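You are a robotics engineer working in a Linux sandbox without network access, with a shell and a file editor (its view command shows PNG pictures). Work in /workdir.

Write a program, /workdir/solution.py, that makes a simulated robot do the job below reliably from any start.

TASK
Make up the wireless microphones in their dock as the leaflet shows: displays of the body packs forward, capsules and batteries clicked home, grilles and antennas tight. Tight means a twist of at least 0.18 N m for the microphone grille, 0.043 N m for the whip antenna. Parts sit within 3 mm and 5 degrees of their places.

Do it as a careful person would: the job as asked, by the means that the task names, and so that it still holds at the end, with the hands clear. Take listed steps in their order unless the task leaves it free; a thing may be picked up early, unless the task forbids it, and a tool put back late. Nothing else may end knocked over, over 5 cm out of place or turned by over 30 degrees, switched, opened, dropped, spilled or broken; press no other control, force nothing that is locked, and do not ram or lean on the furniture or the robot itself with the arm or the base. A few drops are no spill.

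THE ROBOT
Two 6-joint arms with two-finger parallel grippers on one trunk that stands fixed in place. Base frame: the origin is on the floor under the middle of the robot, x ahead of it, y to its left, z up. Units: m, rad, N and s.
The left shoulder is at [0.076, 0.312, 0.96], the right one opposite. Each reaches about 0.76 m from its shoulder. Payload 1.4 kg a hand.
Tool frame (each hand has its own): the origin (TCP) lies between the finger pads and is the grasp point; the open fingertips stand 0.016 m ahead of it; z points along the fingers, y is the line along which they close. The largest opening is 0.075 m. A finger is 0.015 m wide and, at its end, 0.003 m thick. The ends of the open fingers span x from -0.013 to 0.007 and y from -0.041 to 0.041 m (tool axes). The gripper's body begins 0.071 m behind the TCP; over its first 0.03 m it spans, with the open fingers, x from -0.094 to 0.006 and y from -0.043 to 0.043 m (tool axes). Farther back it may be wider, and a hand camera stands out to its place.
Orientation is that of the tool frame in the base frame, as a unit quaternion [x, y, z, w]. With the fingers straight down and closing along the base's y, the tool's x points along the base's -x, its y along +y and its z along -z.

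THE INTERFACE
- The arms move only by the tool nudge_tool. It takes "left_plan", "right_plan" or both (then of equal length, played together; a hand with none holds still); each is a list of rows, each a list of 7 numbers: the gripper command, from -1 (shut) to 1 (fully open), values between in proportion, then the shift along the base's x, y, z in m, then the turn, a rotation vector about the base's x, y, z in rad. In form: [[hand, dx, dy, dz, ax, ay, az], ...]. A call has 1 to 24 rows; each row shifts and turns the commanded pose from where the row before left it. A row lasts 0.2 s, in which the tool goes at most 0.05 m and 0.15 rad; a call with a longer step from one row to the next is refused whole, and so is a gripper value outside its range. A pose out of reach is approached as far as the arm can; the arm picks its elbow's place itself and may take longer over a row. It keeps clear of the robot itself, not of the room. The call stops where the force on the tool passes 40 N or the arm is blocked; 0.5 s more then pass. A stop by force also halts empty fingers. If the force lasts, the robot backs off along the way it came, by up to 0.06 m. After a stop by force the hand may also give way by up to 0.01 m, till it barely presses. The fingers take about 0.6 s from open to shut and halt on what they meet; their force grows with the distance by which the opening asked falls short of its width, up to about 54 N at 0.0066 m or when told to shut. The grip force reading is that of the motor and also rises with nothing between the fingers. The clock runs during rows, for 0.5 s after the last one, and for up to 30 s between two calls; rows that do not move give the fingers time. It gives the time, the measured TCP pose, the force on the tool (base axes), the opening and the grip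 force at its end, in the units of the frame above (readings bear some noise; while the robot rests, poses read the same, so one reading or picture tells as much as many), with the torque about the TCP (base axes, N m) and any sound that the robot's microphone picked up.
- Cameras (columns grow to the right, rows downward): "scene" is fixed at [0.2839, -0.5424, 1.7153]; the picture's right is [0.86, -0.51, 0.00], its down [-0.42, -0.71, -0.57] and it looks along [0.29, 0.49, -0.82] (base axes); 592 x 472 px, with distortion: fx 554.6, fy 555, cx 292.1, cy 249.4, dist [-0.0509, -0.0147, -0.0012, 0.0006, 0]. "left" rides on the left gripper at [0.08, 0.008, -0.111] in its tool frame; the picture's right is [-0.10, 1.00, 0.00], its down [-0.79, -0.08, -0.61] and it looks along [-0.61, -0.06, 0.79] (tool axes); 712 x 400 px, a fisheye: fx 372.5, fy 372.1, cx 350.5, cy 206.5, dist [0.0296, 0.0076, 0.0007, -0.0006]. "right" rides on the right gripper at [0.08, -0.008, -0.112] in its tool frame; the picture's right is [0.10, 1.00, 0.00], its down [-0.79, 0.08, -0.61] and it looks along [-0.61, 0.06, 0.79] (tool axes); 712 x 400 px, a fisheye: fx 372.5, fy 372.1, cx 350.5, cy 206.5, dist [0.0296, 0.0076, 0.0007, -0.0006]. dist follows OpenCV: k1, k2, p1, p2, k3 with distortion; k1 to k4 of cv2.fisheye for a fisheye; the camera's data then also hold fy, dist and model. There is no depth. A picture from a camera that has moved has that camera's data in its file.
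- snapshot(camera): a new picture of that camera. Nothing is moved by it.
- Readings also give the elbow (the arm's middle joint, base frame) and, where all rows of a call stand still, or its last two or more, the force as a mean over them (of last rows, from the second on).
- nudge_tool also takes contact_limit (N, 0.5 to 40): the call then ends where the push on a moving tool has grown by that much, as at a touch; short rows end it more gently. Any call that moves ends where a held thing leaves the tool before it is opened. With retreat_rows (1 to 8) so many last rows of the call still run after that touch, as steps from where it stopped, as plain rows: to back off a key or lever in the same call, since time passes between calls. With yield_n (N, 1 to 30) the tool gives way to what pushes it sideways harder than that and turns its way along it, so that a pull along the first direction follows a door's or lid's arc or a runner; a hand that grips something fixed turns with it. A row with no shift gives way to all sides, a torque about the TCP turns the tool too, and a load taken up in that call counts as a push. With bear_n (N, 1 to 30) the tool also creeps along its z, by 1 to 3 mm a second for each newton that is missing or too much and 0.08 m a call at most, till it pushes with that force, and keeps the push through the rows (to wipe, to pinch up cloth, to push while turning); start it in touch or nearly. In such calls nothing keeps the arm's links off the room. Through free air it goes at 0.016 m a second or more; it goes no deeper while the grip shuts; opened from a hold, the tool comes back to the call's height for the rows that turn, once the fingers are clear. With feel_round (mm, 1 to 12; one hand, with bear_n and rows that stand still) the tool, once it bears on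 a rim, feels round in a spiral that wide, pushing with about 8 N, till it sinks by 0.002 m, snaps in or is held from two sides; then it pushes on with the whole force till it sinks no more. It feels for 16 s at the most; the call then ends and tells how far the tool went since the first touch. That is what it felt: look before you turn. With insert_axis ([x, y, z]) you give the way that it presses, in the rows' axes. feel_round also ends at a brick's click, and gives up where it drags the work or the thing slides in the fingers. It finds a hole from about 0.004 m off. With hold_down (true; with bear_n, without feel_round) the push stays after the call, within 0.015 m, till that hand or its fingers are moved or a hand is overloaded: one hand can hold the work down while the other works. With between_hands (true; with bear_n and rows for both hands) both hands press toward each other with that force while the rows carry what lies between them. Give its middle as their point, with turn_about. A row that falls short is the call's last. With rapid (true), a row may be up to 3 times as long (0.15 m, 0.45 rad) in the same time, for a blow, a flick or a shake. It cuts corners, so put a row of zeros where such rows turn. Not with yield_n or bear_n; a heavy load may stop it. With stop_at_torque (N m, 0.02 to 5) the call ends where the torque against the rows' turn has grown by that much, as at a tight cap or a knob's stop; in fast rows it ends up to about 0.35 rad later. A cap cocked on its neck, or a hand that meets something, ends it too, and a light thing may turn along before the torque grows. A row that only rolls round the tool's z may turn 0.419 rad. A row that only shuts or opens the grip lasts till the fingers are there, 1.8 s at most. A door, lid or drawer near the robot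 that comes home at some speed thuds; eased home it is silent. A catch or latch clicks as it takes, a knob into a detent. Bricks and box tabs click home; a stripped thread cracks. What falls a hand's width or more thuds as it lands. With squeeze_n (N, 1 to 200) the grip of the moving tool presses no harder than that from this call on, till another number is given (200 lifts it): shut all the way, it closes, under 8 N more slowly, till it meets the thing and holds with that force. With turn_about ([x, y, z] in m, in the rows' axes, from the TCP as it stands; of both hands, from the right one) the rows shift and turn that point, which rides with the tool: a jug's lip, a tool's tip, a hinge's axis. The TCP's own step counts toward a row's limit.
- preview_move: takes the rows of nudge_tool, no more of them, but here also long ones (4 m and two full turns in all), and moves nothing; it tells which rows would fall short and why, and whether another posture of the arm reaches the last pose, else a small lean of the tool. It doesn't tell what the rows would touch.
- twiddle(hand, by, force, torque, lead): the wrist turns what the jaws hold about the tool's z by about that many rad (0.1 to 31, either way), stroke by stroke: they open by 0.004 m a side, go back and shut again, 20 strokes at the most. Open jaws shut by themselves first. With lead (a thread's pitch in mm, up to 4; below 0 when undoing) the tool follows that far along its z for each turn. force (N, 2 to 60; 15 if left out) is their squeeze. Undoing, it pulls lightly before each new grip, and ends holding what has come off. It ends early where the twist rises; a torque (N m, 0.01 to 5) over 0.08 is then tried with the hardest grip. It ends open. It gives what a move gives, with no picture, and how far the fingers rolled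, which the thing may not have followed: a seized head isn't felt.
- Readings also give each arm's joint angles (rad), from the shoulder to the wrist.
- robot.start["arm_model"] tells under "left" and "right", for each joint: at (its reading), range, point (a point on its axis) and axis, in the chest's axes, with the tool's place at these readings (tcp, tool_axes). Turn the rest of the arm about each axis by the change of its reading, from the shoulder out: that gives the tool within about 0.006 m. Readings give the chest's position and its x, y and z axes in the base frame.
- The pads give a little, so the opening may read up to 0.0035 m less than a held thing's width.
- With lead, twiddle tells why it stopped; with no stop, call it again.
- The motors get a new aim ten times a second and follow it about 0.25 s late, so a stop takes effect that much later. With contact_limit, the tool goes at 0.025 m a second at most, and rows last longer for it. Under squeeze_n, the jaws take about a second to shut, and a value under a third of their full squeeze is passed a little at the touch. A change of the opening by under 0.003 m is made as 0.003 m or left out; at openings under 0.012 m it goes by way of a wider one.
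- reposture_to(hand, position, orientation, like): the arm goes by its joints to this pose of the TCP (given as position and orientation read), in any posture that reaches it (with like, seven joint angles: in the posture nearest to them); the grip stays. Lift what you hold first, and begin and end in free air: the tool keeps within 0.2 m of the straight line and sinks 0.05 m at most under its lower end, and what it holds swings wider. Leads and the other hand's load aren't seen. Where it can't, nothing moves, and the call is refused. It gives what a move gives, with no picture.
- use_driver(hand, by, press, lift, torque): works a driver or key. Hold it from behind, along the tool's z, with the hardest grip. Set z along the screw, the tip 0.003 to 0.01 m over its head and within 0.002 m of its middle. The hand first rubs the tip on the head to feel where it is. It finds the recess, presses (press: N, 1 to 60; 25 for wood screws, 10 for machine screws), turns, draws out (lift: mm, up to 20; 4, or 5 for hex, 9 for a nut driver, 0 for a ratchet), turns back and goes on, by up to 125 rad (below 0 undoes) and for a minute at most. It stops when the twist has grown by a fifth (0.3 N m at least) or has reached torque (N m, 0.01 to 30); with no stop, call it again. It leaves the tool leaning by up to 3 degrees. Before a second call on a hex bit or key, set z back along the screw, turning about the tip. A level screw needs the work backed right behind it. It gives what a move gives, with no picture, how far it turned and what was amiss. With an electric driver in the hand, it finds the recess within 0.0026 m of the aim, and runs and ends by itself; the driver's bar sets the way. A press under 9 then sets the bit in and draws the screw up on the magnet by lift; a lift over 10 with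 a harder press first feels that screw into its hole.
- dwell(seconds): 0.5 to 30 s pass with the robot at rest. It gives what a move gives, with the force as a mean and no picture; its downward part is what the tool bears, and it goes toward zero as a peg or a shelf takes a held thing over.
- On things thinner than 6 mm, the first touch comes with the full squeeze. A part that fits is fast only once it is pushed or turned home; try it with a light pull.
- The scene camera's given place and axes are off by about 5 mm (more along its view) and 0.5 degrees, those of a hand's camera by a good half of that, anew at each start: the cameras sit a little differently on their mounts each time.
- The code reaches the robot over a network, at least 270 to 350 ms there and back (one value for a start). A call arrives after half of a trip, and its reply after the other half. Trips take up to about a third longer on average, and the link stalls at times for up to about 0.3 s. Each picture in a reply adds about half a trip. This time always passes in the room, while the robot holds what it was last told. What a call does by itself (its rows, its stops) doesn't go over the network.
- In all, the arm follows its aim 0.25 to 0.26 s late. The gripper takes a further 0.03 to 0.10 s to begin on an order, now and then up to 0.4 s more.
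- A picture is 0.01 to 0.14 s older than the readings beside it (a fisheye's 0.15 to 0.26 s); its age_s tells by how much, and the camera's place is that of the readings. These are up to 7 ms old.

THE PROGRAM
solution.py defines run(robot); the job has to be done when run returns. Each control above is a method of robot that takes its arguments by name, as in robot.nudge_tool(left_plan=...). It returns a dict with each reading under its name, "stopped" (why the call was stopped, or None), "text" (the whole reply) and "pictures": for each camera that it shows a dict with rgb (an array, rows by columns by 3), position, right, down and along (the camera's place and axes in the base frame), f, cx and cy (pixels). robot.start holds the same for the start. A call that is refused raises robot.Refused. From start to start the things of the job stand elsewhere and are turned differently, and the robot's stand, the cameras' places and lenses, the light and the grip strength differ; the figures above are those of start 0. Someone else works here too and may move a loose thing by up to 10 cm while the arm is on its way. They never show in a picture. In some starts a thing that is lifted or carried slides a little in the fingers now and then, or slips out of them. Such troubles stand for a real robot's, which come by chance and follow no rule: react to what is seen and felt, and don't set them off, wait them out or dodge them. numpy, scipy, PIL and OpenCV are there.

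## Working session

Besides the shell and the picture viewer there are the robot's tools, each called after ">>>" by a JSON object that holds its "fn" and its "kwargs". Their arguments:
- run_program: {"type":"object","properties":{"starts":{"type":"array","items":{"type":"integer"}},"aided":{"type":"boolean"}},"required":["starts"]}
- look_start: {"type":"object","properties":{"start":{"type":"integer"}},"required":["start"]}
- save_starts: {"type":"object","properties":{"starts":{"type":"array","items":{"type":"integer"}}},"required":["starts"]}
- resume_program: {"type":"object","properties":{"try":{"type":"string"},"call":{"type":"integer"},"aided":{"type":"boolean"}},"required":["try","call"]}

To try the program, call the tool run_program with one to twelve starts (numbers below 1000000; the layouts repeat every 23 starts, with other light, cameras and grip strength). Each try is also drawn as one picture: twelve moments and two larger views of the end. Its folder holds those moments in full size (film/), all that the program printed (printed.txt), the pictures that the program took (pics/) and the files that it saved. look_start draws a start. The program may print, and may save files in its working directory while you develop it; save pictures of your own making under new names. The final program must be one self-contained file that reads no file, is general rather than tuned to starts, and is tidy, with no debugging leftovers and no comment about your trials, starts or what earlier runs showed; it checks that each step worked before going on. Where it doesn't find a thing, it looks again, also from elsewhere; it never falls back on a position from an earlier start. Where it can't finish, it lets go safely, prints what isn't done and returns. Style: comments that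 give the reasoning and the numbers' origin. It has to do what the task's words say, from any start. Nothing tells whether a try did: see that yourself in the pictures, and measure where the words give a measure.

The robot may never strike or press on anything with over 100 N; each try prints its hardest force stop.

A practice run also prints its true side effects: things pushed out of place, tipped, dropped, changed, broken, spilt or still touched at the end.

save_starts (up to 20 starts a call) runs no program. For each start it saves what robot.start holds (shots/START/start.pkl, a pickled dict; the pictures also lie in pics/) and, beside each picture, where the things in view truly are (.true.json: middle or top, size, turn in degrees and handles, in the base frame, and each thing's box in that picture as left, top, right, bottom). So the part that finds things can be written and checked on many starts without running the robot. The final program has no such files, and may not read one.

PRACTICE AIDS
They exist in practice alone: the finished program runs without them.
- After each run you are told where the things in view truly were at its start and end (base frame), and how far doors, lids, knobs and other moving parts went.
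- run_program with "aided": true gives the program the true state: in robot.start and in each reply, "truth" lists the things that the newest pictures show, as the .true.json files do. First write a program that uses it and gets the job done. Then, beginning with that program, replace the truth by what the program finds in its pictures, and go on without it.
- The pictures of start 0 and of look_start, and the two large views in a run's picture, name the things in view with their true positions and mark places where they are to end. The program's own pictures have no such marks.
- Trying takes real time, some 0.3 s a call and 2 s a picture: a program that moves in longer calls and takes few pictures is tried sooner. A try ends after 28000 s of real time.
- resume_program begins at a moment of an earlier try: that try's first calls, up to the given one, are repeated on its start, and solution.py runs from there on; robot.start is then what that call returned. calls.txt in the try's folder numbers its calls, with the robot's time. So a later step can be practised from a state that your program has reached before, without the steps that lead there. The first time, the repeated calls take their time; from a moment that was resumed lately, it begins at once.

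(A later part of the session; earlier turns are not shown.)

View /workdir/view/a.png

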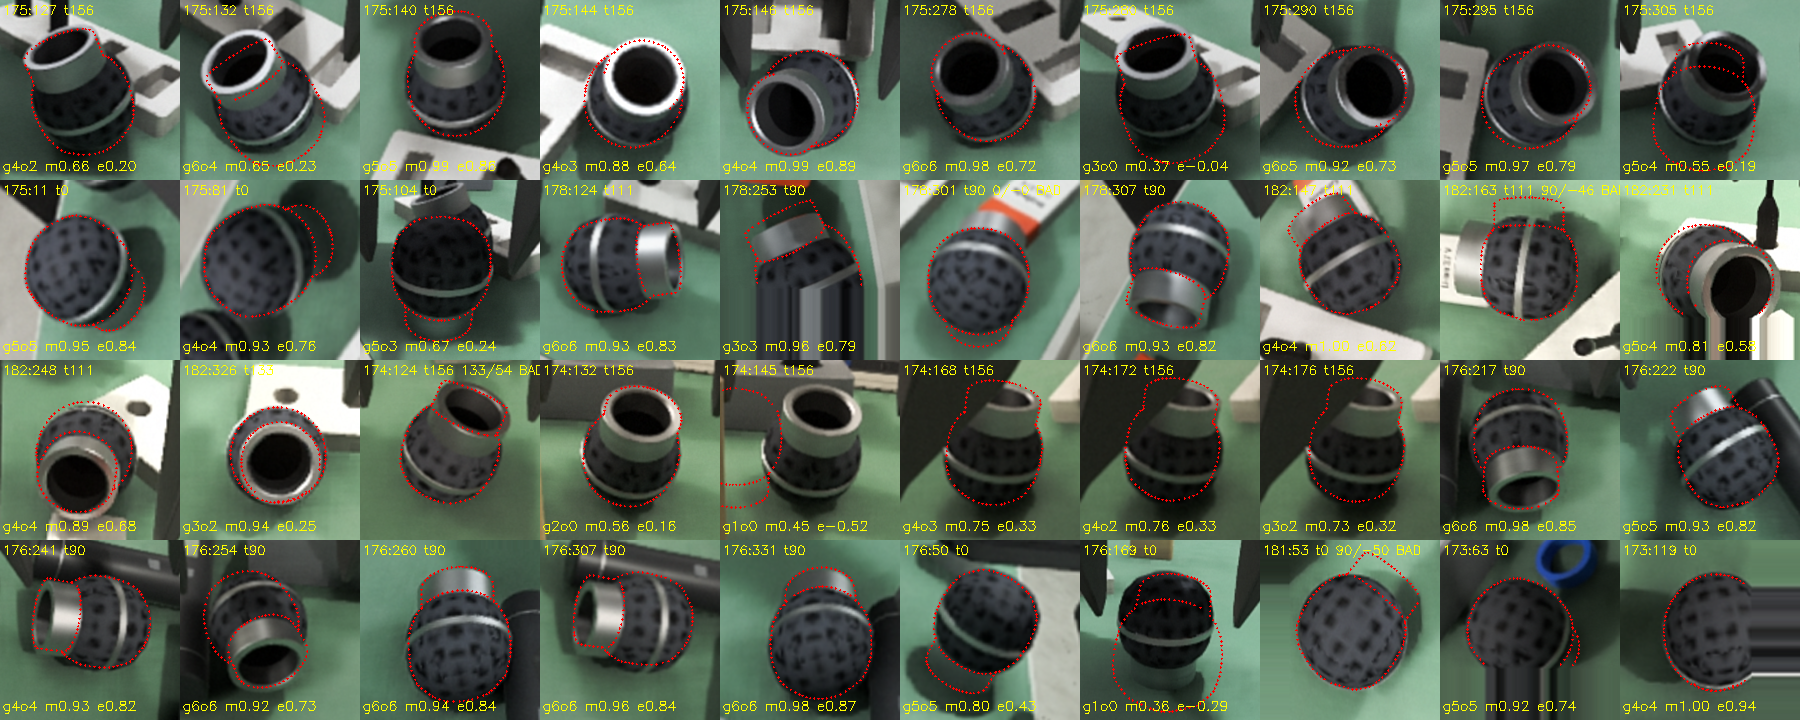

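```bash
cd /workdir && export OPENBLAS_NUM_THREADS=1 PYTHONPATH=$PYTHONPATH:dev && sed -n '/^class Edges/,$p' src/c_vision.py && cat > dev/t77.py <<'E'
from t75 import *
G['print']=lambda *a,**k:None
D=pickle.load(open('/tmp/gr2_%s.pkl'%sys.argv[1],'rb')); out=[]
for o in D:
    v,cv,scr,c=canvas_of(o)
    if cv.rate(GRILLE,shift(c-GRILLE.centre)[None]).shown<.6: continue
    th=types.SimpleNamespace(shape=GRILLE,fell=True,may_roll=True,middle=c,T=np.eye(4),grain=np.inf)
    w=Sight.__new__(Sight); w.things=[]; w.lost=[]; w.rng=np.random.default_rng(0)
    B=cv.search(GRILLE,FALLS[GRILLE][0],lambda xy:np.linalg.norm(xy-c[:2],axis=1)<.04,w.rng)
    if not len(B): continue
    T=w.orient(cv,th,B[cv.rate(GRILLE,B).evidence.argmax()])
    if abs(np.arccos(T[2,2])/DEG-o['t']['tilt'])>10: continue
    T2,n,ag=fit_alone(v,GRILLE,T,RESTING*4,scr); o['found']=T; out.append(o)
    fr=cv.stands_free(GRILLE,T2)
    if ag<.62 or fr<.72: print('%d:%d t%d a%.2f f%.2f'%(o['run'],o['look'],o['t']['tilt'],ag,fr),end=' | ')
print(len(out)); pickle.dump(out,open('/tmp/gr3_%s.pkl'%sys.argv[1],'wb'))
E
time (python3 dev/t77.py 0 > /tmp/o0 & python3 dev/t77.py 1 > /tmp/o1; wait; cat /tmp/o0 /tmp/o1)
```

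```text
class Edges:
    """Points on the visible edges of some of the bodies, with the change of colour expected across each."""

    def __init__(self, view, bodies, wanted, spacing):
        ends, owner, trust = [np.zeros((0, 2, 3))], [], []
        for index in wanted:
            shape, T = bodies[index]
            eye = (view.eye - T[:3, 3]) @ T[:3, :3]
            for solid in shape.solids:
                if solid.trust:
                    ends.append(place(T, solid.outline(eye)))
                    owner += [index] * len(ends[-1])
                    trust += [solid.trust] * len(ends[-1])
        ends, owner, trust = np.vstack(ends), np.array(owner, int), np.array(trust)
        length = np.linalg.norm(np.diff(view.project(ends), axis=1)[:, 0], axis=1) / spacing
        count = np.clip(np.floor(length + np.arange(len(length)) * 0.618 % 1), 0, 80).astype(int)
        edge = np.repeat(np.arange(len(count)), count)
        part = (np.arange(len(edge)) - np.repeat(np.cumsum(count) - count, count) + 0.5) / count[edge]
        points = ends[edge, 0] + (ends[edge, 1] - ends[edge, 0]) * part[:, None]
        inside = view.shows(view.project(points))
        points, edge = points[inside], edge[inside]
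        pixels, owner = view.project(points), owner[edge]
        along = unit(view.project(points + 1e-4 * unit(ends[edge, 1] - ends[edge, 0])) - pixels)
        normals = np.c_[-along[:, 1], along[:, 0]]
        beside = pixels + np.array([1.2, -1.2, 3, -3])[:, None, None] * normals
        depth, colour, seen = (a.reshape(4, len(points), *a.shape[1:]) for a in render(view.eye, view.rays(beside), bodies))
        own = np.linalg.norm(points - view.eye, axis=1)
        hidden = ((depth < own - 2 * MM) & (seen != owner)).any(0) | (depth[:2].max(0) < own - 3 * MM)
        change = colour[0] - colour[1]
        unknown = np.isnan(change[:, 0])
        change = np.nan_to_num(change)
        contrast = np.linalg.norm(change, axis=1)
        # An edge within a body that has another close by is easily mistaken for that one.
        crowded = (seen[:2] == owner).all(0) & ~(np.linalg.norm(colour[2:] - colour[:2], axis=2) < 20).all(0)
        keep = ~hidden & ~crowded & ((contrast > 22) | unknown) & (seen[:2] == owner).any(0)
        self.weight = (trust[edge] * np.where(unknown, 0.4, np.minimum(contrast / 70, 1)))[keep]
        self.owner, self.normals = owner[keep], normals[keep]
        # Less likely, either side lies in shade, which about halves its brightness.
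        shaded = np.nan_to_num([colour[0] / 2 - colour[1], colour[0] - colour[1] / 2])
        self.changes = np.array([unit(change), *0.85 * unit(shaded)])[:, keep]
        self.local = points[keep]
        for index in np.unique(self.owner):
            self.local[self.owner == index] = place(inverse(bodies[index][1]), self.local[self.owner == index])

    def points(self, bodies):
        T = np.array([T for _, T in bodies])[self.owner]
        return np.einsum('nij,nj->ni', T[:, :3, :3], self.local) + T[:, :3, 3]

    def search(self, view, pixels, reach):
        """The three best steps of the expected colour across each edge: offsets in pixels, and strengths up to 1."""
        at = np.arange(-np.ceil(reach.max()) - 1.5, np.ceil(reach.max()) + 1.6, 0.5)
        profile = view.colours(pixels[:, None] + at[:, None] * self.normals[:, None])
        slope = profile[:, 2:] - profile[:, :-2]
        size = np.linalg.norm(slope, axis=2)
        agreeing = np.maximum(np.einsum('nsk,cnk->cns', slope, self.changes).max(0), 0) ** 2 / (size + 1e-6)
        score = np.where(self.changes[0].any(1)[:, None], agreeing, size)
        a, b, c = score[:, :-2], score[:, 1:-1], score[:, 2:]
        peak = (b > a) & (b >= c) & (b > 4) & (np.abs(at[2:-2]) <= reach[:, None])
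        offset = at[2:-2] + peak * 0.25 * (a - c) / np.minimum(a - 2 * b + c, -1e-6)
        best = np.argsort(-b * peak, axis=1)[:, :3]
        return np.take_along_axis(offset, best, 1), np.minimum(np.take_along_axis(b * peak, best, 1) / 25, 1)


# ----------------------------------------------------------------------------
# The estimate: one Kalman filter over a tree of frames. Its states are the
# errors of both arms and cameras and the pose of each thing in its parent, so
# a picture of a part in the hand and of its seat sharpens their difference.
# ----------------------------------------------------------------------------
def adjoint(R, origin):
    """Twist (shift at the base's origin, turn) for a shift and turn in axes R about a point."""
    A = np.zeros((6, 6))
    A[:3, :3] = A[3:, 3:] = R
    A[:3, 3:] = np.cross(origin, R.T).T
    return A


class Estimate:
    def __init__(self):
        self.x, self.cov = np.zeros(0), np.zeros((0, 0))

    def add(self, spread, mean=0.0):
        slot = slice(len(self.x), len(self.x) + len(spread))
        self.x, self.cov = np.pad(self.x, (0, len(spread))), np.pad(self.cov, (0, len(spread)))
        self.reset(slot, spread, mean)
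        return slot

    def reset(self, slot, spread, mean=0.0):
        self.cov[slot], self.cov[:, slot], self.x[slot] = 0, 0, mean
        self.loosen(slot, spread)

    def loosen(self, slot, spread):
        self.cov[slot, slot] += np.diag(np.square(spread)) if np.ndim(spread) == 1 else spread @ spread.T

    def fade(self, slot, keep, spread):
        """Let a passing error die away and a new one of that spread take its place."""
        self.x[slot] *= keep
        self.cov.T[:, slot] *= keep
        self.cov[:, slot] *= keep
        self.loosen(slot, np.asarray(spread) * np.sqrt(1 - keep ** 2))

    def observe(self, H, value, noise, credible=np.inf):
        """Values that are off by more than `credible` spreads count the less, the farther off they are."""
        miss, doubt = value - H @ self.x, H @ self.cov @ H.T + np.diag(np.square(noise))
        gain = np.linalg.solve(doubt, H @ self.cov).T / max(miss @ np.linalg.solve(doubt, miss) / credible ** 2, 1)
        if credible < 99: CHI.append(miss @ np.linalg.solve(doubt, miss))  # DEV
        self.x = self.x + gain @ miss
        self.cov = self.cov - gain @ H @ self.cov


def spread_of(shift_mm, turn_deg):
    return np.r_[np.broadcast_to(shift_mm, 3) * MM, np.broadcast_to(turn_deg, 3) * DEG]


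class Frame:
    """A pose in a parent frame (None: the room). Its error is counted in the parent's axes."""

    def __init__(self, estimate, parent, local, spread, shape=None):
        self.estimate, self.shape = estimate, shape
        self.slot = estimate.add(spread)
        self.put(parent, local, spread)

    def put(self, parent, local, spread, pivot=None):
        self.parent, self.origin = parent, local
        self.estimate.reset(self.slot, np.zeros(6))
        self.loosen(spread, pivot)

    def hang_on(self, parent, spread):
        """Change the parent and stay in place."""
        self.put(parent, inverse(parent.T) @ self.T if parent else self.T, spread)

    def loosen(self, spread, pivot=None):
        """Add doubt. Its turns go about `pivot` (in the parent's frame), else about the shape's middle."""
        if pivot is None:
            pivot = place(self.local, self.shape.centre if self.shape else np.zeros(3))
        self.estimate.loosen(self.slot, adjoint(np.eye(3), pivot - self.local[:3, 3]) * spread)

    @property
    def local(self):
        return moved(self.origin, self.estimate.x[self.slot])

    @property
    def T(self):
        return self.parent.T @ self.local if self.parent else self.local

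    def rates(self):
        """The frame's twist for each state of the estimate."""
        above = self.parent.T if self.parent else np.eye(4)
        A = self.parent.rates() if self.parent else np.zeros((6, len(self.estimate.x)))
        A[:, self.slot] = adjoint(above[:3, :3], (above @ self.local)[:3, 3])
        return A


def fit_edges(view, camera, frames, screens):
    """Move the estimate till the frames' edges lie on the picture's.

    `screens` are further (shape, pose) that only hide things. Gives the new covariance and, for each
    frame, the length of edge in view and the share of it that was found.
    """
    estimate, count = camera.estimate, len(frames)
    start, cov, own = estimate.x.copy(), estimate.cov, np.zeros((count, 6))

    def posed():
        view.T = camera.T
        return [(f.shape, moved(f.T, own[i])) for i, f in enumerate(frames)] + screens

    bodies = posed()
    seeing = camera.rates()
    A = np.vstack([f.rates() - seeing for f in frames])
    about = np.array([adjoint(np.eye(3), T[:3, 3]) for _, T in bodies[:count]])
    prior = A @ cov @ A.T
    blocks = [slice(6 * i, 6 * i + 6) for i in range(count)]
    for i, b in enumerate(blocks):
        # Shading and shapes are never modelled exactly, so a picture may have a whole body some 0.4 pixels off.
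        middle = place(bodies[i][1], frames[i].shape.centre)
        slack = adjoint(np.eye(3), middle) * spread_of(0.15, 0.25) * max(view.grain(middle) / (0.4 * MM), 1)
        prior[b, b] += slack @ slack.T
    twist, reach, edges, travel = np.zeros(6 * count), None, None, np.inf
    for final in (False,) * 6 + (True,):
        if travel > 1.5:
            edges, travel = Edges(view, bodies, range(count), 3.0), 0.0
        if not len(edges.owner):
            estimate.x = start
            return cov, np.zeros(count), np.zeros(count)
        points = edges.points(bodies)
        J, pixels = np.einsum('nd,ndk->nk', edges.normals, view.rates(points)), view.project(points)
        mine = [edges.owner == i for i in range(count)]
        if reach is None:
            doubt = [np.sqrt(np.max(np.sum(J[m] @ prior[b, b] * J[m], 1), initial=0)) for m, b in zip(mine, blocks)]
            reach = np.clip(3 * np.array(doubt), 3.0, 36.0)
        offset, strength = edges.search(view, pixels, reach[edges.owner])
        offset += np.sum(J * twist.reshape(-1, 6)[edges.owner], 1)[:, None]
        before = twist
        # Each edge is drawn softly to its candidates; the softness shrinks as the pose settles.
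        for softness in np.geomspace(0.6, 0.2, 6):
            scale = np.maximum(softness * reach, 0.6)[edges.owner, None]
            miss = offset - np.sum(J * twist.reshape(-1, 6)[edges.owner], 1)[:, None]
            share = strength * np.exp(-0.5 * (miss / scale) ** 2)
            share *= edges.weight[:, None] / (share.sum(1, keepdims=True) + 0.1) / (2 * scale) ** 2
            H, pull = np.zeros_like(prior), np.zeros(len(twist))
            for m, b in zip(mine, blocks):
                H[b, b], pull[b] = J[m].T @ (J[m] * share[m].sum(1)[:, None]), J[m].T @ (share * offset)[m].sum(1)
            gain = np.linalg.inv(np.eye(len(twist)) + H @ prior)
            twist = prior @ gain @ pull
        estimate.x = start + cov @ A.T @ gain @ pull
        own = np.linalg.solve(about, (twist - A @ (estimate.x - start)).reshape(-1, 6, 1))[..., 0]
        bodies = posed()
        step = np.abs(np.sum(J * (twist - before).reshape(-1, 6)[edges.owner], 1)).max()
        travel += step
        if final or (reach.max() <= 3.0 and step < 0.5):
            break
        reach = np.maximum(reach * 0.55, 3.0)
    # From close by it shows that the large things' edges are rounded off by a millimetre.
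    rounding = np.array([f.shape.solids[0].creases * MM for f in frames])[edges.owner] / view.grain(points)
    found = ((np.abs(miss) < np.maximum(rounding, 1.2)[:, None]) & (strength > 0.2)).any(1)
    length = np.array([edges.weight[m].sum() for m in mine])
    agreed = np.array([edges.weight[m & found].sum() for m in mine]) / np.maximum(length, 1e-9)
    agreed = np.interp(agreed, [0.06, 1], [0, 1])  # so much is found anywhere
    lever = A @ cov
    cov = cov - lever.T @ gain @ H @ lever
    return (cov + cov.T) / 2, length, agreed


def fit_alone(view, shape, T, play, screens):
    """Fit one shape's edges from a pose on, changing nothing else. Gives its pose, edge length and share found."""
    estimate = Estimate()
    frame = Frame(estimate, None, T, play, shape)
    _, length, agreed = fit_edges(view, Frame(estimate, None, view.T, np.zeros(6)), [frame], screens)
    return frame.T, length[0], agreed[0]
175:102 t156 a0.51 f0.74 | 175:127 t156 a0.43 f0.59 | 175:137 t156 a0.60 f0.66 | 175:140 t156 a0.42 f0.59 | 175:141 t156 a0.38 f0.71 | 175:142 t156 a0.55 f0.71 | 175:144 t156 a0.47 f0.72 | 175:145 t156 a0.48 f0.73 | 175:146 t156 a0.35 f0.54 | 175:150 t156 a0.54 f0.82 | 175:277 t156 a0.46 f0.56 | 175:278 t156 a0.60 f0.67 | 175:279 t156 a0.57 f0.60 | 175:280 t156 a0.33 f0.60 | 175:285 t156 a0.49 f0.65 | 175:294 t156 a0.54 f0.75 | 175:295 t156 a0.58 f0.49 | 175:300 t156 a0.34 f0.66 | 175:304 t156 a0.59 f0.74 | 175:305 t156 a0.55 f0.66 | 175:11 t0 a0.84 f0.63 | 175:77 t0 a0.72 f0.62 | 175:81 t0 a0.76 f0.57 | 175:83 t0 a0.70 f0.55 | 175:104 t0 a0.49 f0.45 | 178:114 t111 a0.55 f0.78 | 178:117 t111 a0.43 f0.80 | 178:120 t111 a0.52 f0.79 | 178:221 t111 a0.53 f0.74 | 178:222 t111 a0.51 f0.79 | 178:289 t90 a0.54 f0.89 | 178:292 t90 a0.52 f0.94 | 178:298 t90 a0.50 f0.99 |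 178:304 t90 a0.59 f0.99 | 178:307 t90 a0.40 f0.77 | 178:308 t90 a0.41 f0.66 | 178:309 t90 a0.57 f1.00 | 182:125 t111 a0.62 f0.86 | 182:147 t111 a0.53 f0.88 | 182:152 t111 a0.56 f0.88 | 182:157 t111 a0.61 f0.91 | 182:166 t111 a0.61 f0.89 | 182:167 t111 a0.59 f0.88 | 182:170 t111 a0.60 f0.94 | 182:172 t111 a0.42 f0.71 | 182:198 t111 a0.58 f0.88 | 182:231 t111 a0.58 f0.81 | 182:232 t111 a0.50 f0.66 | 182:248 t111 a0.46 f0.86 | 182:313 t133 a0.54 f0.86 | 182:319 t133 a0.47 f0.79 | 182:322 t133 a0.59 f0.85 | 182:326 t133 a0.53 f0.88 | 174:121 t156 a0.61 f0.94 | 174:132 t156 a0.56 f0.85 | 174:138 t156 a0.58 f0.98 | 174:139 t156 a0.62 f0.71 | 174:147 t156 a0.66 f0.71 | 174:148 t156 a0.56 f0.68 | 174:168 t156 a0.55 f0.67 | 174:170 t156 a0.58 f0.66 | 174:174 t156 a0.60 f0.67 | 174:176 t156 a0.57 f0.65 | 174:178 t156 a0.62 f0.68 | 174:181 t156 a0.52 f1.00 | 174:182 t156 a0.55 f0.84 | 174:160 t0 a0.11 f0.79 | 114
176:217 t90 a0.50 f0.77 | 176:219 t90 a0.56 f0.78 | 176:220 t90 a0.64 f0.64 | 176:221 t90 a0.56 f0.78 | 176:222 t90 a0.64 f0.63 | 176:223 t90 a0.52 f0.64 | 176:241 t90 a0.50 f0.60 | 176:250 t90 a0.58 f0.77 | 176:251 t90 a0.48 f0.63 | 176:254 t90 a0.10 f0.15 | 176:260 t90 a0.67 f0.64 | 176:301 t90 a0.53 f0.78 | 176:328 t90 a0.75 f0.61 | 176:331 t90 a0.83 f0.64 | 176:339 t90 a0.73 f0.65 | 176:50 t0 a0.77 f0.59 | 176:121 t0 a0.60 f0.99 | 181:148 t90 a0.51 f0.72 | 181:158 t90 a0.53 f0.81 | 181:117 t0 a0.79 f0.65 | 173:63 t0 a0.55 f0.60 | 173:119 t0 a0.93 f0.63 | 62
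real	1m16.202s
user	1m51.139s
sys	0m2.364s
```

```bash
cd /workdir && export OPENBLAS_NUM_THREADS=1 PYTHONPATH=$PYTHONPATH:dev && sed -n '/^def render/,/^class Edges/p' src/c_vision.py && cat > dev/t78.py <<'E'
from t75 import *
D=sum((pickle.load(open('/tmp/gr3_%d.pkl'%k,'rb')) for k in (0,1)),[]); rows=[]; ags=[]
for o in D:
    v=View(o['picture'],o['T']); c=np.array(o['t']['centre'])
    if v.grain(c)>.0007: continue
    fi=iter(FINGERS[::-1]+FINGERS)
    scr=[(next(fi) if n=='finger' else PALM if n=='palm' else SH[n],T) for n,T in o['bodies']]; scr=[(s,T) for s,T in scr if not(s is GRILLE and np.linalg.norm(place(T,s.centre)-c)<.035)]
    T,n,ag0=fit_alone(v,GRILLE,o['found'],RESTING*4,scr)
    T2,n,ag=fit_alone(v,GRILLE,T,spread_of(2.5,2),scr); ags.append((o['t']['tilt'],ag0,ag,(place(T2,BALL)-place(T,BALL))[2]*1e3,(place(T,BALL)[2]-TABLE_Z)*1e3))
    e=Edges(v,[(GRILLE,T2)]+scr,[0],3.); P=e.points([(GRILLE,T2)]); px=v.project(P); e.changes*=0
    off,st=e.search(v,px,np.full(len(P),.002/v.grain(c))); out=np.sign(np.sum(e.normals*(px-v.project(place(T2,GRILLE.centre))),1))
    rows.append(np.c_[e.local[:,2]*1e3,off[:,0]*out*v.grain(c)*1e3,st[:,0],np.full(len(P),o['t']['tilt'])])
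R=np.vstack(rows); A=np.array(ags)
for lo,hi in ((0,20),(80,100),(100,120),(120,140),(140,170),(170,181)):
    m=(A[:,0]>=lo)&(A[:,0]<hi); print(lo,m.sum(),np.round(np.median(A[m],0),2).tolist(),np.round(np.percentile(A[m,1:4],[10,90],axis=0),2).tolist())
for name,m0 in (('up',R[:,3]<20),('fallen',R[:,3]>20)):
    print(name,end=': ')
    for lo,hi in zip((-1,.5,6,12.5,13.5,17,23,29,35,39,46,52),(.5,6,12.5,13.5,17,23,29,35,39,46,52,57)):
        m=m0&(R[:,0]>=lo)&(R[:,0]<hi)&(R[:,2]>.3); print('%g-%g: %.2f±%.2f'%(lo,hi,np.median(R[m,1]),np.median(abs(R[m,1]-np.median(R[m,1])))) if m.any() else '',end=' | ')
    print()
E
time python3 dev/t78.py
```

```text
def render(eye, rays, bodies):
    """Depth, colour and owner along these rays for a list of (shape, pose). An unknown colour is nan."""
    depth, owner = np.full(len(rays), np.inf), np.full(len(rays), -1)
    on_table = rays[:, 2] * 1.0 < TABLE_Z - eye[2]
    colour = np.where(on_table[:, None], TABLE_COLOUR, np.nan)
    for index, (shape, T) in enumerate(bodies):
        R = T[:3, :3]
        to_centre = R @ shape.centre + T[:3, 3] - eye
        along = rays @ to_centre
        near = np.nonzero((to_centre @ to_centre - along ** 2 < shape.radius ** 2) & (along > -shape.radius))[0]
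        if not len(near):
            continue
        local_eye, local_rays = (eye - T[:3, 3]) @ R, rays[near] @ R
        for solid in shape.solids:
            met, reach, face = solid.hits(local_eye, local_rays)
            front = reach < depth[near[met]]
            met = near[met[front]]
            depth[met], owner[met] = reach[front], index
            # The light comes from above, so upright faces are darker than level ones.
            colour[met] = solid.colour * (0.66 + 0.34 * solid.normals[face[front]] @ R[2])[:, None]
    return depth, colour, owner


class Edges:
0 32 [0.0, 0.78, 0.82, 1.4, 32.21] [[0.66, 0.73, 0.68], [0.9, 0.93, 2.8]]
80 31 [90.0, 0.57, 0.72, 2.45, 23.56] [[0.48, 0.5, 0.26], [0.77, 0.87, 4.2]]
100 25 [111.0, 0.59, 0.75, 2.34, 24.6] [[0.47, 0.63, 1.79], [0.7, 0.81, 4.14]]
120 4 [133.0, 0.54, 0.8, 2.69, 25.06] [[0.48, 0.71, 1.73], [0.58, 0.9, 4.41]]
140 39 [156.0, 0.58, 0.67, 2.9, 24.52] [[0.41, 0.51, 1.57], [0.74, 0.87, 3.81]]
170 1 [180.0, 0.67, 0.66, 1.92, 24.06] [[0.67, 0.66, 1.92], [0.67, 0.66, 1.92]]
up: -1-0.5: -0.25±0.20 | 0.5-6: 0.11±0.44 | 6-12.5: -0.06±0.51 | 12.5-13.5: -0.19±0.08 | 13.5-17: -0.09±0.12 | 17-23: 0.01±0.18 | 23-29: -0.01±0.61 | 29-35: 0.26±0.25 | 35-39: 0.26±0.11 | 39-46: -0.02±0.10 | 46-52: -0.04±0.13 | 52-57: 0.01±0.16 | 
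fallen: -1-0.5: -0.23±0.37 | 0.5-6: 0.21±0.48 | 6-12.5: 0.24±0.43 | 12.5-13.5: -0.04±0.19 | 13.5-17: 0.05±0.27 | 17-23: 0.22±0.22 | 23-29: 0.24±0.24 | 29-35: 0.31±0.39 | 35-39: 0.03±0.47 | 39-46: -0.03±0.28 | 46-52: -0.02±0.18 | 52-57: -0.06±0.24 | 
real	0m4.721s
user	0m4.376s
sys	0m0.327s
```

```bash
cd /workdir && export OPENBLAS_NUM_THREADS=1 PYTHONPATH=$PYTHONPATH:dev && cp src/c_vision.py /tmp/c_vision.bak && for sh in 1.0 1.6 3; do sed "s|colour\[met\] = solid.colour \* (0.66 + 0.34 \* solid.normals\[face\[front\]\] @ R\[2\])\[:, None\]|up = solid.normals[face[front]] @ R[2]; colour[met] = solid.colour * (0.66 + 0.34 * up + np.minimum($sh * np.maximum(up, 0),1.2) * (solid is GRILLE.solids[1]))[:, None]|" /tmp/c_vision.bak > src/c_vision.py; echo shine $sh; python3 dev/t78.py | head -6; done; sed "s|colour\[met\] = solid.colour \* (0.66 + 0.34 \* solid.normals\[face\[front\]\] @ R\[2\])\[:, None\]|up = solid.normals[face[front]] @ R[2]; colour[met] = solid.colour * (0.66 + 0.34 * up)[:, None] * (np.nan if solid is GRILLE.solids[1] and R[2,2]<.5 else 1)|" /tmp/c_vision.bak > src/c_vision.py; echo nan; python3 dev/t78.py | head -6; cp /tmp/c_vision.bak src/c_vision.py
```

```text
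shine 1.0
0 32 [0.0, 0.78, 0.83, 1.42, 32.21] [[0.64, 0.73, 0.68], [0.9, 0.93, 2.82]]
80 31 [90.0, 0.56, 0.76, 2.39, 23.57] [[0.46, 0.51, 0.27], [0.77, 0.9, 4.08]]
100 25 [111.0, 0.62, 0.78, 2.35, 24.61] [[0.54, 0.67, 1.68], [0.72, 0.86, 4.44]]
120 4 [133.0, 0.54, 0.83, 2.77, 25.01] [[0.49, 0.74, 1.8], [0.63, 0.93, 5.1]]
140 39 [156.0, 0.58, 0.69, 3.0, 24.52] [[0.44, 0.5, 1.64], [0.69, 0.83, 4.27]]
170 1 [180.0, 0.62, 0.67, 1.99, 24.06] [[0.62, 0.67, 1.99], [0.62, 0.67, 1.99]]
shine 1.6
0 32 [0.0, 0.78, 0.83, 1.42, 32.21] [[0.64, 0.74, 0.68], [0.9, 0.93, 2.79]]
80 31 [90.0, 0.58, 0.74, 2.38, 23.57] [[0.47, 0.51, 0.21], [0.77, 0.86, 4.19]]
100 25 [111.0, 0.63, 0.78, 2.75, 24.6] [[0.55, 0.7, 1.73], [0.69, 0.87, 4.38]]
120 4 [133.0, 0.55, 0.81, 3.07, 25.07] [[0.53, 0.73, 1.76], [0.57, 0.93, 4.87]]
140 39 [156.0, 0.56, 0.69, 2.88, 24.52] [[0.42, 0.49, 1.57], [0.71, 0.85, 4.2]]
170 1 [180.0, 0.61, 0.67, 1.95, 24.05] [[0.61, 0.67, 1.95], [0.61, 0.67, 1.95]]
shine 3
0 32 [0.0, 0.78, 0.84, 1.43, 32.21] [[0.64, 0.73, 0.68], [0.9, 0.93, 2.77]]
80 31 [90.0, 0.59, 0.72, 2.42, 23.56] [[0.48, 0.51, 0.17], [0.76, 0.87, 4.17]]
100 25 [111.0, 0.63, 0.78, 2.73, 24.6] [[0.54, 0.7, 1.73], [0.71, 0.89, 4.49]]
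120 4 [133.0, 0.55, 0.79, 3.06, 25.07] [[0.53, 0.74, 1.83], [0.55, 0.9, 4.77]]
140 39 [156.0, 0.57, 0.71, 2.97, 24.52] [[0.42, 0.51, 1.55], [0.72, 0.86, 3.81]]
170 1 [180.0, 0.61, 0.67, 1.95, 24.05] [[0.61, 0.67, 1.95], [0.61, 0.67, 1.95]]
nan
0 32 [0.0, 0.78, 0.82, 1.4, 32.21] [[0.66, 0.73, 0.68], [0.9, 0.93, 2.8]]
80 31 [90.0, 0.59, 0.71, 2.55, 23.55] [[0.49, 0.52, -0.09], [0.71, 0.88, 4.17]]
100 25 [111.0, 0.6, 0.78, 2.83, 24.59] [[0.5, 0.65, 1.95], [0.72, 0.87, 4.31]]
120 4 [133.0, 0.55, 0.77, 2.79, 25.04] [[0.44, 0.75, 1.92], [0.57, 0.91, 4.52]]
140 39 [156.0, 0.6, 0.69, 3.07, 24.52] [[0.46, 0.49, 1.65], [0.73, 0.88, 4.13]]
170 1 [180.0, 0.7, 0.7, 1.76, 24.04] [[0.7, 0.7, 1.76], [0.7, 0.7, 1.76]]
```

```bash
cd /workdir && export OPENBLAS_NUM_THREADS=1 PYTHONPATH=$PYTHONPATH:dev && python3 - <<'E'
from ed import edit
edit('src/b_shapes.py',("""    \"\"\"The grille on its ball, so many degrees from upright.\"\"\"
    return shift(0, 0, -place(""","""    \"\"\"The grille on its ball, so many degrees from upright. The band stands out a millimetre.\"\"\"
    return shift(0, 0, MM - place("""),
("""# So near the table the hand can tilt through 75 degrees only. A part on its head is let go short of lying, and tips over.
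TIPPING = {CAPSULE: [lying(18, -20 * DEG)]}""","""# So near the table the hand can't turn a part from its head onto its foot, but onto its side. The capsule is let go
# short of lying, and tips over.
TIPPING = {CAPSULE: [lying(18, -20 * DEG)], GRILLE: FALLS[GRILLE][:2]}"""))
edit('src/c_vision2.py',("""            fits = np.where(over_ball, (light[at] - mesh - 0.3) / 0.3 * (np.sum((sight - balls) * sight, 2) < 0), (self.misfit[at] - 4) / 3)
""","""            fits = np.where(over_ball, (light[at] - mesh - 0.3) / 0.3 * (np.sum((sight - balls) * sight, 2) < 0),
                            (self.table[at] - 4) / 3 * (self.depth[at] == np.inf))
"""),("beside it, it is unlike what is known to be there.","beside it, it is unlike the table."))
edit('src/e_sight.py',("0.9, 0.55, collar)","0.9, 0.5, collar)"),
("""        # The leaflet can't be a piece of something larger, so its edges may make up for unclear surroundings.
        return next(((T, parent) for _, _, T, parent, agreed in sorted(trials, key=lambda trial: -trial[0])
                     if agreed > 0.55 and canvas.stands_free(shape, T) > 0.7 - max(agreed - 0.8, 0) * (shape is LEAFLET)), None)
""","""        # The leaflet can't be a piece of something larger, so its edges may make up for unclear surroundings. A grille that
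        # has rolled lies in its own deep shadow, and its collar gleams.
        for _, _, T, parent, agreed in sorted(trials, key=lambda trial: -trial[0]):
            slack = max(agreed - 0.8, 0) if shape is LEAFLET else 0.17 * thing.may_roll
            if agreed > 0.55 - slack and canvas.stands_free(shape, T) > 0.7 - slack:
                return T, parent
        return None
"""),
("""            thing.rest_on(None, T, RESTING)
            thing.loosen(spread_of((200""","""            thing.rest_on(None, T, spread_of(1.0, 1.5) if thing.may_roll and T[2, 2] < 0.9 else RESTING)
            thing.loosen(spread_of((200"""))
edit('src/g_skills.py',("""        if (shape := arm.load.shape) in TIPPING and T[2, 2] < -0.3:
            T = resting(shape, lying(shape.size[0] / 2 / MM), arm.load.middle,""","""        if arm.load.shape is CAPSULE and T[2, 2] < -0.3:
            T = resting(CAPSULE, RESTS[CAPSULE][0], arm.load.middle,"""),
("""        \"\"\"Legs that bring a thing to its seat. Between close neighbours the jaws open less.\"\"\"
""","""        \"\"\"Legs that bring a thing to its seat. Between close neighbours the jaws open less.

        A grille that has rolled is only brought to stand on its collar: then its axis is known well enough for the thread.
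        \"\"\"
"""),
("""        return next((legs for goal in seat.stations(thing) for start in starts if (legs := plan_legs(start, goal, stops, seat.tried))), None)
""","""        goals = seat.stations(thing)
        if thing.may_roll and thing.T[2, 2] < 0.9:
            goals = sorted((stop for stop in stops if stop.T[2, 2] > 0.9), key=lambda stop: -np.isfinite(stop.best()).sum())[:8]
            plans = [plan_legs(start, goal, stops, seat.tried) for start in starts for goal in goals]
            return min(filter(None, plans), key=len, default=None)
        return next((legs for goal in goals for start in starts if (legs := plan_legs(start, goal, stops, seat.tried))), None)
"""),
("[end.T] * (len(legs) > 1)","[end.T] * (end.toll > 0)"))
edit('src/f_plan.py',("""        self.grasps, self.checked, self.skewed = grasps or GRASPS[thing.shape], False, any(skews)""","""        self.grasps, self.toll, self.checked, self.skewed = grasps or GRASPS[thing.shape], toll, False, any(skews)"""))
E
cat dev/t65.py; cat dev/dry.py
```

```text
# every fall pose must be recoverable: t65.py seed count seatindex..
from dry import *
stub(); seed,count=int(sys.argv[1]),int(sys.argv[2]); rng=np.random.default_rng(seed)
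for i in map(int,sys.argv[3:]):
  for c in range(count):
    L=int(rng.choice([0,1,3,5,6,7,8,9,10,11,12,13,14,15,16,18,19,20,21,22]))
    job,w=surveyed(L); S.w,S.log,S.hidden,S.rng=w,[],{},rng; t0=time.process_time()
    for seat in job.seats[1:i]: seat_it(w,seat,min(job.loose(seat),key=lambda t:np.linalg.norm(t.middle-seat.at(0)[:3,3])))
    seat=job.seats[i]; t=job.loose(seat)[0]; rests=[r for r in RESTS.get(t.shape,[]) if r is not UPRIGHT]+FALLS.get(t.shape,[]); k=c%len(rests)
    a,b=t.middle,seat.at(0)[:3,3]
    while True:
        p=a+rng.uniform(0,.8)*(b-a)+rng.normal(size=3)*.05; T=resting(t.shape,rests[k],p,rng.uniform(0,7))
        if nearest(place(T,t.shape.skin)[None],np.zeros(len(t.shape.skin)),[(x.shape,x.T) for x in w.things if x is not t])[0]>.001 and p[0]>.27: break
    t.rest_on(None,T,RESTING); t.fell=True
    try: job.attend_to(seat)
    except Exception: S.log.append('CRASH '+" ; ".join(l.strip() for l in traceback.format_exc().splitlines() if "^^" not in l)[-500:])
    print('ok  ' if seat.done else 'FAIL','L%d %s pose %d at %s h%.0f cpu %.0f t %.0f:'%(L,seat.name,k,(p[:2]*1e3).round(),np.arctan2(T[1,2],T[0,2])/DEG,time.process_time()-t0,w.robot.t),' | '.join(s[:50] for s in S.log),flush=True)
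# kinematic dry run of the whole job from a surveyed state: python3 dev/dry.py [-v] [-fP] layouts...
import os; os.environ['OPENBLAS_NUM_THREADS']='1'
from fnd import *
import traceback
STARTS={n%23:n for n in (23,24,25,26,27,28,30,31,32,33,34,50,52,58,59,60,61,62,64,65,66,67,68,40)}
class DryRobot:
    class Refused(Exception): pass
    def __init__(s,start): s.start,s.n,s.t,s.truth,s.looks=start,0,0.,None,0
def surveyed(L):
    """A job whose world is the replayed survey of layout L."""
    p=f'/workdir/dev/cache/{L}.pkl'
    if not os.path.exists(p):
        if L==17: w=World(Fake(17)); w.bare=pickle.load(open('/workdir/dev/cache/16.pkl','rb'))[3]
        else: w=replay(STARTS[L])
        things_from_truth(w,w.robot.truth) if w.lost else None
        for t in w.all(ANTENNA): t.parent or t.rest_on(w.all(HOLDER)[0],inverse(w.all(HOLDER)[0].T)@t.T,RESTING)
        st=dict(w.robot.start); st.pop('truth',None)
        pickle.dump((st,w.estimate.x,w.estimate.cov,w.bare,[(t.name,t.T,t.parent is not None) for t in w.things],[(a.base.T,) for a in w.arms]),open(p,'wb'))
    st,x,cov,bare,things,_=pickle.load(open(p,'rb')); job=Job(DryRobot(st)); w=job.world; w.bare=bare
    n=next(i for i in range(len(x)) if i==np.r_[np.arange(len(x))[w.arms[1].play]].max())+1
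    w.estimate.x[:n]=x[:n]
    for name,T,on in sorted(things,key=lambda t:t[2]):
        t=next(t for t in w.lost if t.name==name); w.lost.remove(t); w.things.append(t); t.grain=0
        H=w.all(HOLDER)[0] if on else None
        t.rest_on(H,inverse(H.T)@T if on else T,RESTING)
    for a in w.arms: a.set_read(tool_at(a.side,a.home)); a.q=a.goal=a.command=a.home; a.aim=a.read
    w.all(DOCK)[0].seat=job.dock; job.dock.done=True
    return job,w
def seat_it(w,seat,thing):
    thing.seat=seat; thing.rest_on(seat.below.part,seat.home,seat.fit.play); seat.done=True
S=type('S',(),dict(w=None,p=0,rng=None,log=[],hidden={},v=False))
def note(*a,**k):
    s=' '.join(map(str,a))
    if S.v: print(s) if not s.startswith(('   stroke sq','   hop','   set in','   lowered','   seen','   creep','   result','CHECK')) else 0
    elif (not s.startswith((' ','==','CHECK')) or s.startswith(('  relocate','  drag l','  drag rig'))) and s not in S.log: S.log.append(s[:24] if 'reloc' in s else s)
def d_look(w,arm=None):
    w.robot.t+=1.5; w.robot.n+=1; w.robot.looks+=1
    view=w.view=View(arm.lens if arm else w.robot.start['pictures']['scene'],(arm.camera if arm else w.scene).T)
    for t,T in list(S.hidden.items()):
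        if view.shows(view.project(T[:3,3])) and arm:
            del S.hidden[t]
            if t in w.lost: w.lost.remove(t); w.things.append(t)
            t.rest_on(None,T,RESTING)
    return {t:(50,.9) for t in w.things if w.in_view(view,t)}
def d_play(a,rows,**o): a.robot.t+=.2*len(rows)+.9*(len(rows)//24+1); a.robot.n+=len(rows)//24+1
def put(a,q): a.q=a.goal=np.array(q); a.read=tool_at(a.side,a.q)
def d_follow(a,path,speed=1.,push=None,free=True,rest=0):
    P=np.vstack([a.q,path]); d_play(a,a.rows(path,speed,push)); w=S.w
    if free:
        fine=np.vstack([np.linspace(p,q,int(abs(q-p).max()/.03)+2) for p,q in zip(P,P[1:])])
        r=np.concatenate([w.room(a,fine[k:k+100],a.width) for k in range(0,len(fine),100)])
        if r.min()<min(-.002,r[0]-.001): 
            q=fine[r.argmin()][None]; who=max([None]+w.things,key=lambda t:w.room(a,q,a.width,instead={t:None})[0])
            note('HIT %s %.0f at %d/%d in %s'%(who and who.name,r.min()*1e3,r.argmin(),len(r),'<'.join('%s'%f.name for f in traceback.extract_stack()[-2:-6:-1])))
    put(a,path[-1])
    if a.load and len(P)>1 and abs(P[-1]-P[0]).max()>.3 and S.rng.random()<S.p and not a.load.seat:
        t=a.load; c=w.places(t); T=c[S.rng.integers(len(c))]; S.hidden[t]=T; a.width=0; note('(slip %s)'%t.name)
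    elif free and S.rng.random()<S.p/30: note('(held back)'); raise Trouble('injected')
def d_trim(a,change): d_play(a,[0,0]); put(a,a.q+change)
def d_open(a,width): a.grip=float(np.clip(2*width/WIDEST-1,-1,1)); a.width=min(width,WIDEST); d_play(a,[0]*3); a.torque=np.zeros(3); a.partner.torque=np.zeros(3)
def d_shut(a,sq): a.grip=-1.; a.width=a.width if a.load else 0; d_play(a,[0]*6)
def d_grip(h,a,t,width,sq,excess=0):
    a.shut(sq); a.width=width-.002; a.torque=np.array([0,0,.05+.4*(sq>20)])
def d_press(h,a,tool,point,travel): a.robot.t+=15; put(a,a.joints(tool)); return True
def stub():
    G['print']=note; G['checkpoint']=lambda *a:0
    World.look=d_look; Arm.follow,Arm.trim,Arm.open_to,Arm.shut,Arm.play_rows=d_follow,d_trim,d_open,d_shut,d_play
    Hands.grip=d_grip; Fitter.press=d_press
if __name__=='__main__':
    stub(); S.v='-v' in sys.argv; S.p=next((float(a[2:]) for a in sys.argv if a.startswith('-f')),0)
    first=next((int(a[2:]) for a in sys.argv if a.startswith('-s')),0)
    for L in (int(a) for a in sys.argv[1:] if a[0]!='-'):
        job,w=surveyed(L); S.w,S.log,S.hidden,S.rng=w,[],{},np.random.default_rng(L+int(S.p*1000)); t0=time.process_time()
        for seat in job.seats[1:first]: seat_it(w,seat,min(job.loose(seat),key=lambda t:np.linalg.norm(t.middle-seat.at(0)[:3,3])))
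        try: job.work()
        except Exception: S.log.append('CRASH '+" ; ".join(l.strip() for l in traceback.format_exc().splitlines() if "^^" not in l)[-500:])
        print('L%d cpu %.0f t %.0f looks %d:'%(L,time.process_time()-t0,w.robot.t,w.robot.looks),' | '.join(S.log),flush=True)
```

```bash
cd /workdir && export OPENBLAS_NUM_THREADS=1 PYTHONPATH=$PYTHONPATH:dev && python3 - <<'E'
from ed import edit
edit('src/g_skills.py',("""        goals = seat.stations(thing)
        if thing.may_roll and thing.T[2, 2] < 0.9:
            goals = sorted((stop for stop in stops if stop.T[2, 2] > 0.9), key=lambda stop: -np.isfinite(stop.best()).sum())[:8]
            plans = [plan_legs(start, goal, stops, seat.tried) for start in starts for goal in goals]
            return min(filter(None, plans), key=len, default=None)
""","""        goals = seat.stations(thing)
        if thing.may_roll and thing.T[2, 2] < 0.9:
            goals = sorted((stop.check() for stop in stops if stop.T[2, 2] > 0.9),
                           key=lambda stop: ((starts[0].check().best() + stop.best() + seat.tried).min(), np.isinf(stop.best()).sum()))
"""))
E
python3 dev/lint.py; time (timeout 400 python3 dev/t65.py 1 10 7 > /tmp/o0 & timeout 400 python3 dev/t65.py 2 10 8 > /tmp/o1; wait; cat /tmp/o0 /tmp/o1)
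```

```text
ok   L11 CH1 grille pose 0 at [ 347. -268.] h-59 cpu 3 t 295: 
ok   L12 CH1 grille pose 1 at [ 627. -382.] h77 cpu 8 t 295: 
ok   L8 CH1 grille pose 2 at [629. 135.] h-98 cpu 2 t 331: 
ok   L1 CH1 grille pose 3 at [ 493. -174.] h-55 cpu 19 t 399: 
ok   L6 CH1 grille pose 4 at [506. -24.] h-55 cpu 15 t 359: 
ok   L19 CH1 grille pose 0 at [ 664. -289.] h14 cpu 2 t 319: 
ok   L12 CH1 grille pose 1 at [ 619. -440.] h-91 cpu 8 t 295: 
ok   L14 CH1 grille pose 2 at [ 287. -340.] h1 cpu 3 t 286: 
ok   L16 CH1 grille pose 3 at [531. 124.] h-160 cpu 21 t 403: 
ok   L8 CH1 grille pose 4 at [605. -58.] h176 cpu 14 t 402: 
ok   L19 CH2 grille pose 0 at [ 560. -326.] h-68 cpu 43 t 469:   drag right tilt 15 roll -56 [-8.5 22.2 12.6] [-5 |   relocate grille ['gap'
ok   L7 CH2 grille pose 1 at [ 699. -400.] h8 cpu 96 t 532:   relocate black pack []
ok   L14 CH2 grille pose 2 at [ 387. -134.] h42 cpu 31 t 425: 
ok   L13 CH2 grille pose 3 at [ 614. -388.] h-2 cpu 29 t 502: 
ok   L22 CH2 grille pose 4 at [ 311. -234.] h-48 cpu 17 t 365: 
ok   L16 CH2 grille pose 0 at [567.  67.] h-32 cpu 58 t 557:   drag left tilt 30 roll -76 [-8.5 18.2 62.5] [-77 |   drag left tilt 15 roll 84 [-8.5  0.4 61. ] [-69. |   drag right tilt 15 roll 84 [-8.5 26.7 31.8] [-40
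ok   L11 CH2 grille pose 1 at [ 498. -196.] h-14 cpu 13 t 417: 
ok   L5 CH2 grille pose 2 at [ 662. -410.] h34 cpu 36 t 478:   drag right tilt 30 roll -83 [-22.4 -14.8  27.5] 
ok   L11 CH2 grille pose 3 at [ 356. -267.] h5 cpu 13 t 418: 
ok   L14 CH2 grille pose 4 at [ 293. -399.] h-59 cpu 14 t 381: 
real	5m51.719s
user	7m23.817s
sys	0m2.205s
```

```bash
cd /workdir && export OPENBLAS_NUM_THREADS=1 PYTHONPATH=$PYTHONPATH:dev && cat > dev/t79.py <<'E'
# crops of fallen antennas
from offline import *
G=load(); globals().update(G)
import builtins; print=builtins.print
out=[]
for n in range(173,183):
    d=f'/workdir/runs/058_start{n}'; got={}
    for f in sorted(glob.glob(d+'/ov/*.pkl'))[140:]:
        o=pickle.load(open(f,'rb'))
        for t in o['truth'] or []:
            if 'antenna' in t['name'] and t['centre'][2]<.80 and t['tilt']>20:
                c=np.array(t['centre']); got.setdefault(tuple(t['centre'])+(t['tilt'],t['yaw']),[]).append((np.linalg.norm(o['T'][:3,3]-c),f,t))
    for k,L in got.items():
        if len(L)<4: continue
        print(n,k,len(L),L[0][1][-7:-4],L[-1][1][-7:-4],L[0][2]['foot_top_z']); ok=[]
        for dist,f,t in L:
            if dist>.5: continue
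            o=pickle.load(open(f,'rb')); v=View(o['picture'],o['T']); c=np.array(t['centre'])
            if v.shows(v.project(c),40) and angle_between(v.eye-c,UP)<68*DEG: ok.append(dict(o,run=n,look=int(f[-7:-4]),t=t,dist=dist))
            if len(ok)>=10: break
        out.append(ok)
pickle.dump(out,open('/tmp/ant.pkl','wb')); ims=[]
for ok in out:
    for o in sorted(ok,key=lambda o:o['dist'])[:2]:
        v=View(o['picture'],o['T']); c=np.array(o['t']['centre']); u=v.project(c); r=int(.075/v.grain(c))
        im=cv2.resize(cv2.getRectSubPix(v.rgb,(2*r,2*r),tuple(map(float,u))),(220,220),interpolation=cv2.INTER_CUBIC)[::-1,::-1].copy()
        cv2.putText(im,'%d:%d t%d z%.0f'%(o['run'],o['look'],o['t']['tilt'],c[2]*1e3),(2,14),0,.5,(255,0,0),1); ims.append(im)
ims+=[0*ims[0]]*(-len(ims)%8); cv2.imwrite('view/a.png',np.vstack([np.hstack(ims[i:i+8]) for i in range(0,len(ims),8)])[...,::-1])
E
time python3 dev/t79.py
```

```text
173 (0.449, -0.319, 0.758, 109, 20.0) 346 222 567 [0.736, 0.779]
174 (0.425, -0.313, 0.759, 110, 179.0) 349 214 609 [0.738, 0.78]
176 (0.362, -0.365, 0.755, 81, -44.0) 36 385 420 [0.741, 0.769]
180 (0.527, -0.207, 0.749, 90, -142.0) 4 199 202 [0.74, 0.757]
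181 (0.446, -0.145, 0.764, 90, -79.0) 449 203 651 [0.756, 0.773]
181 (0.493, -0.13, 0.765, 90, 43.0) 422 230 651 [0.756, 0.773]
real	0m12.507s
user	0m1.334s
sys	0m1.595s
```

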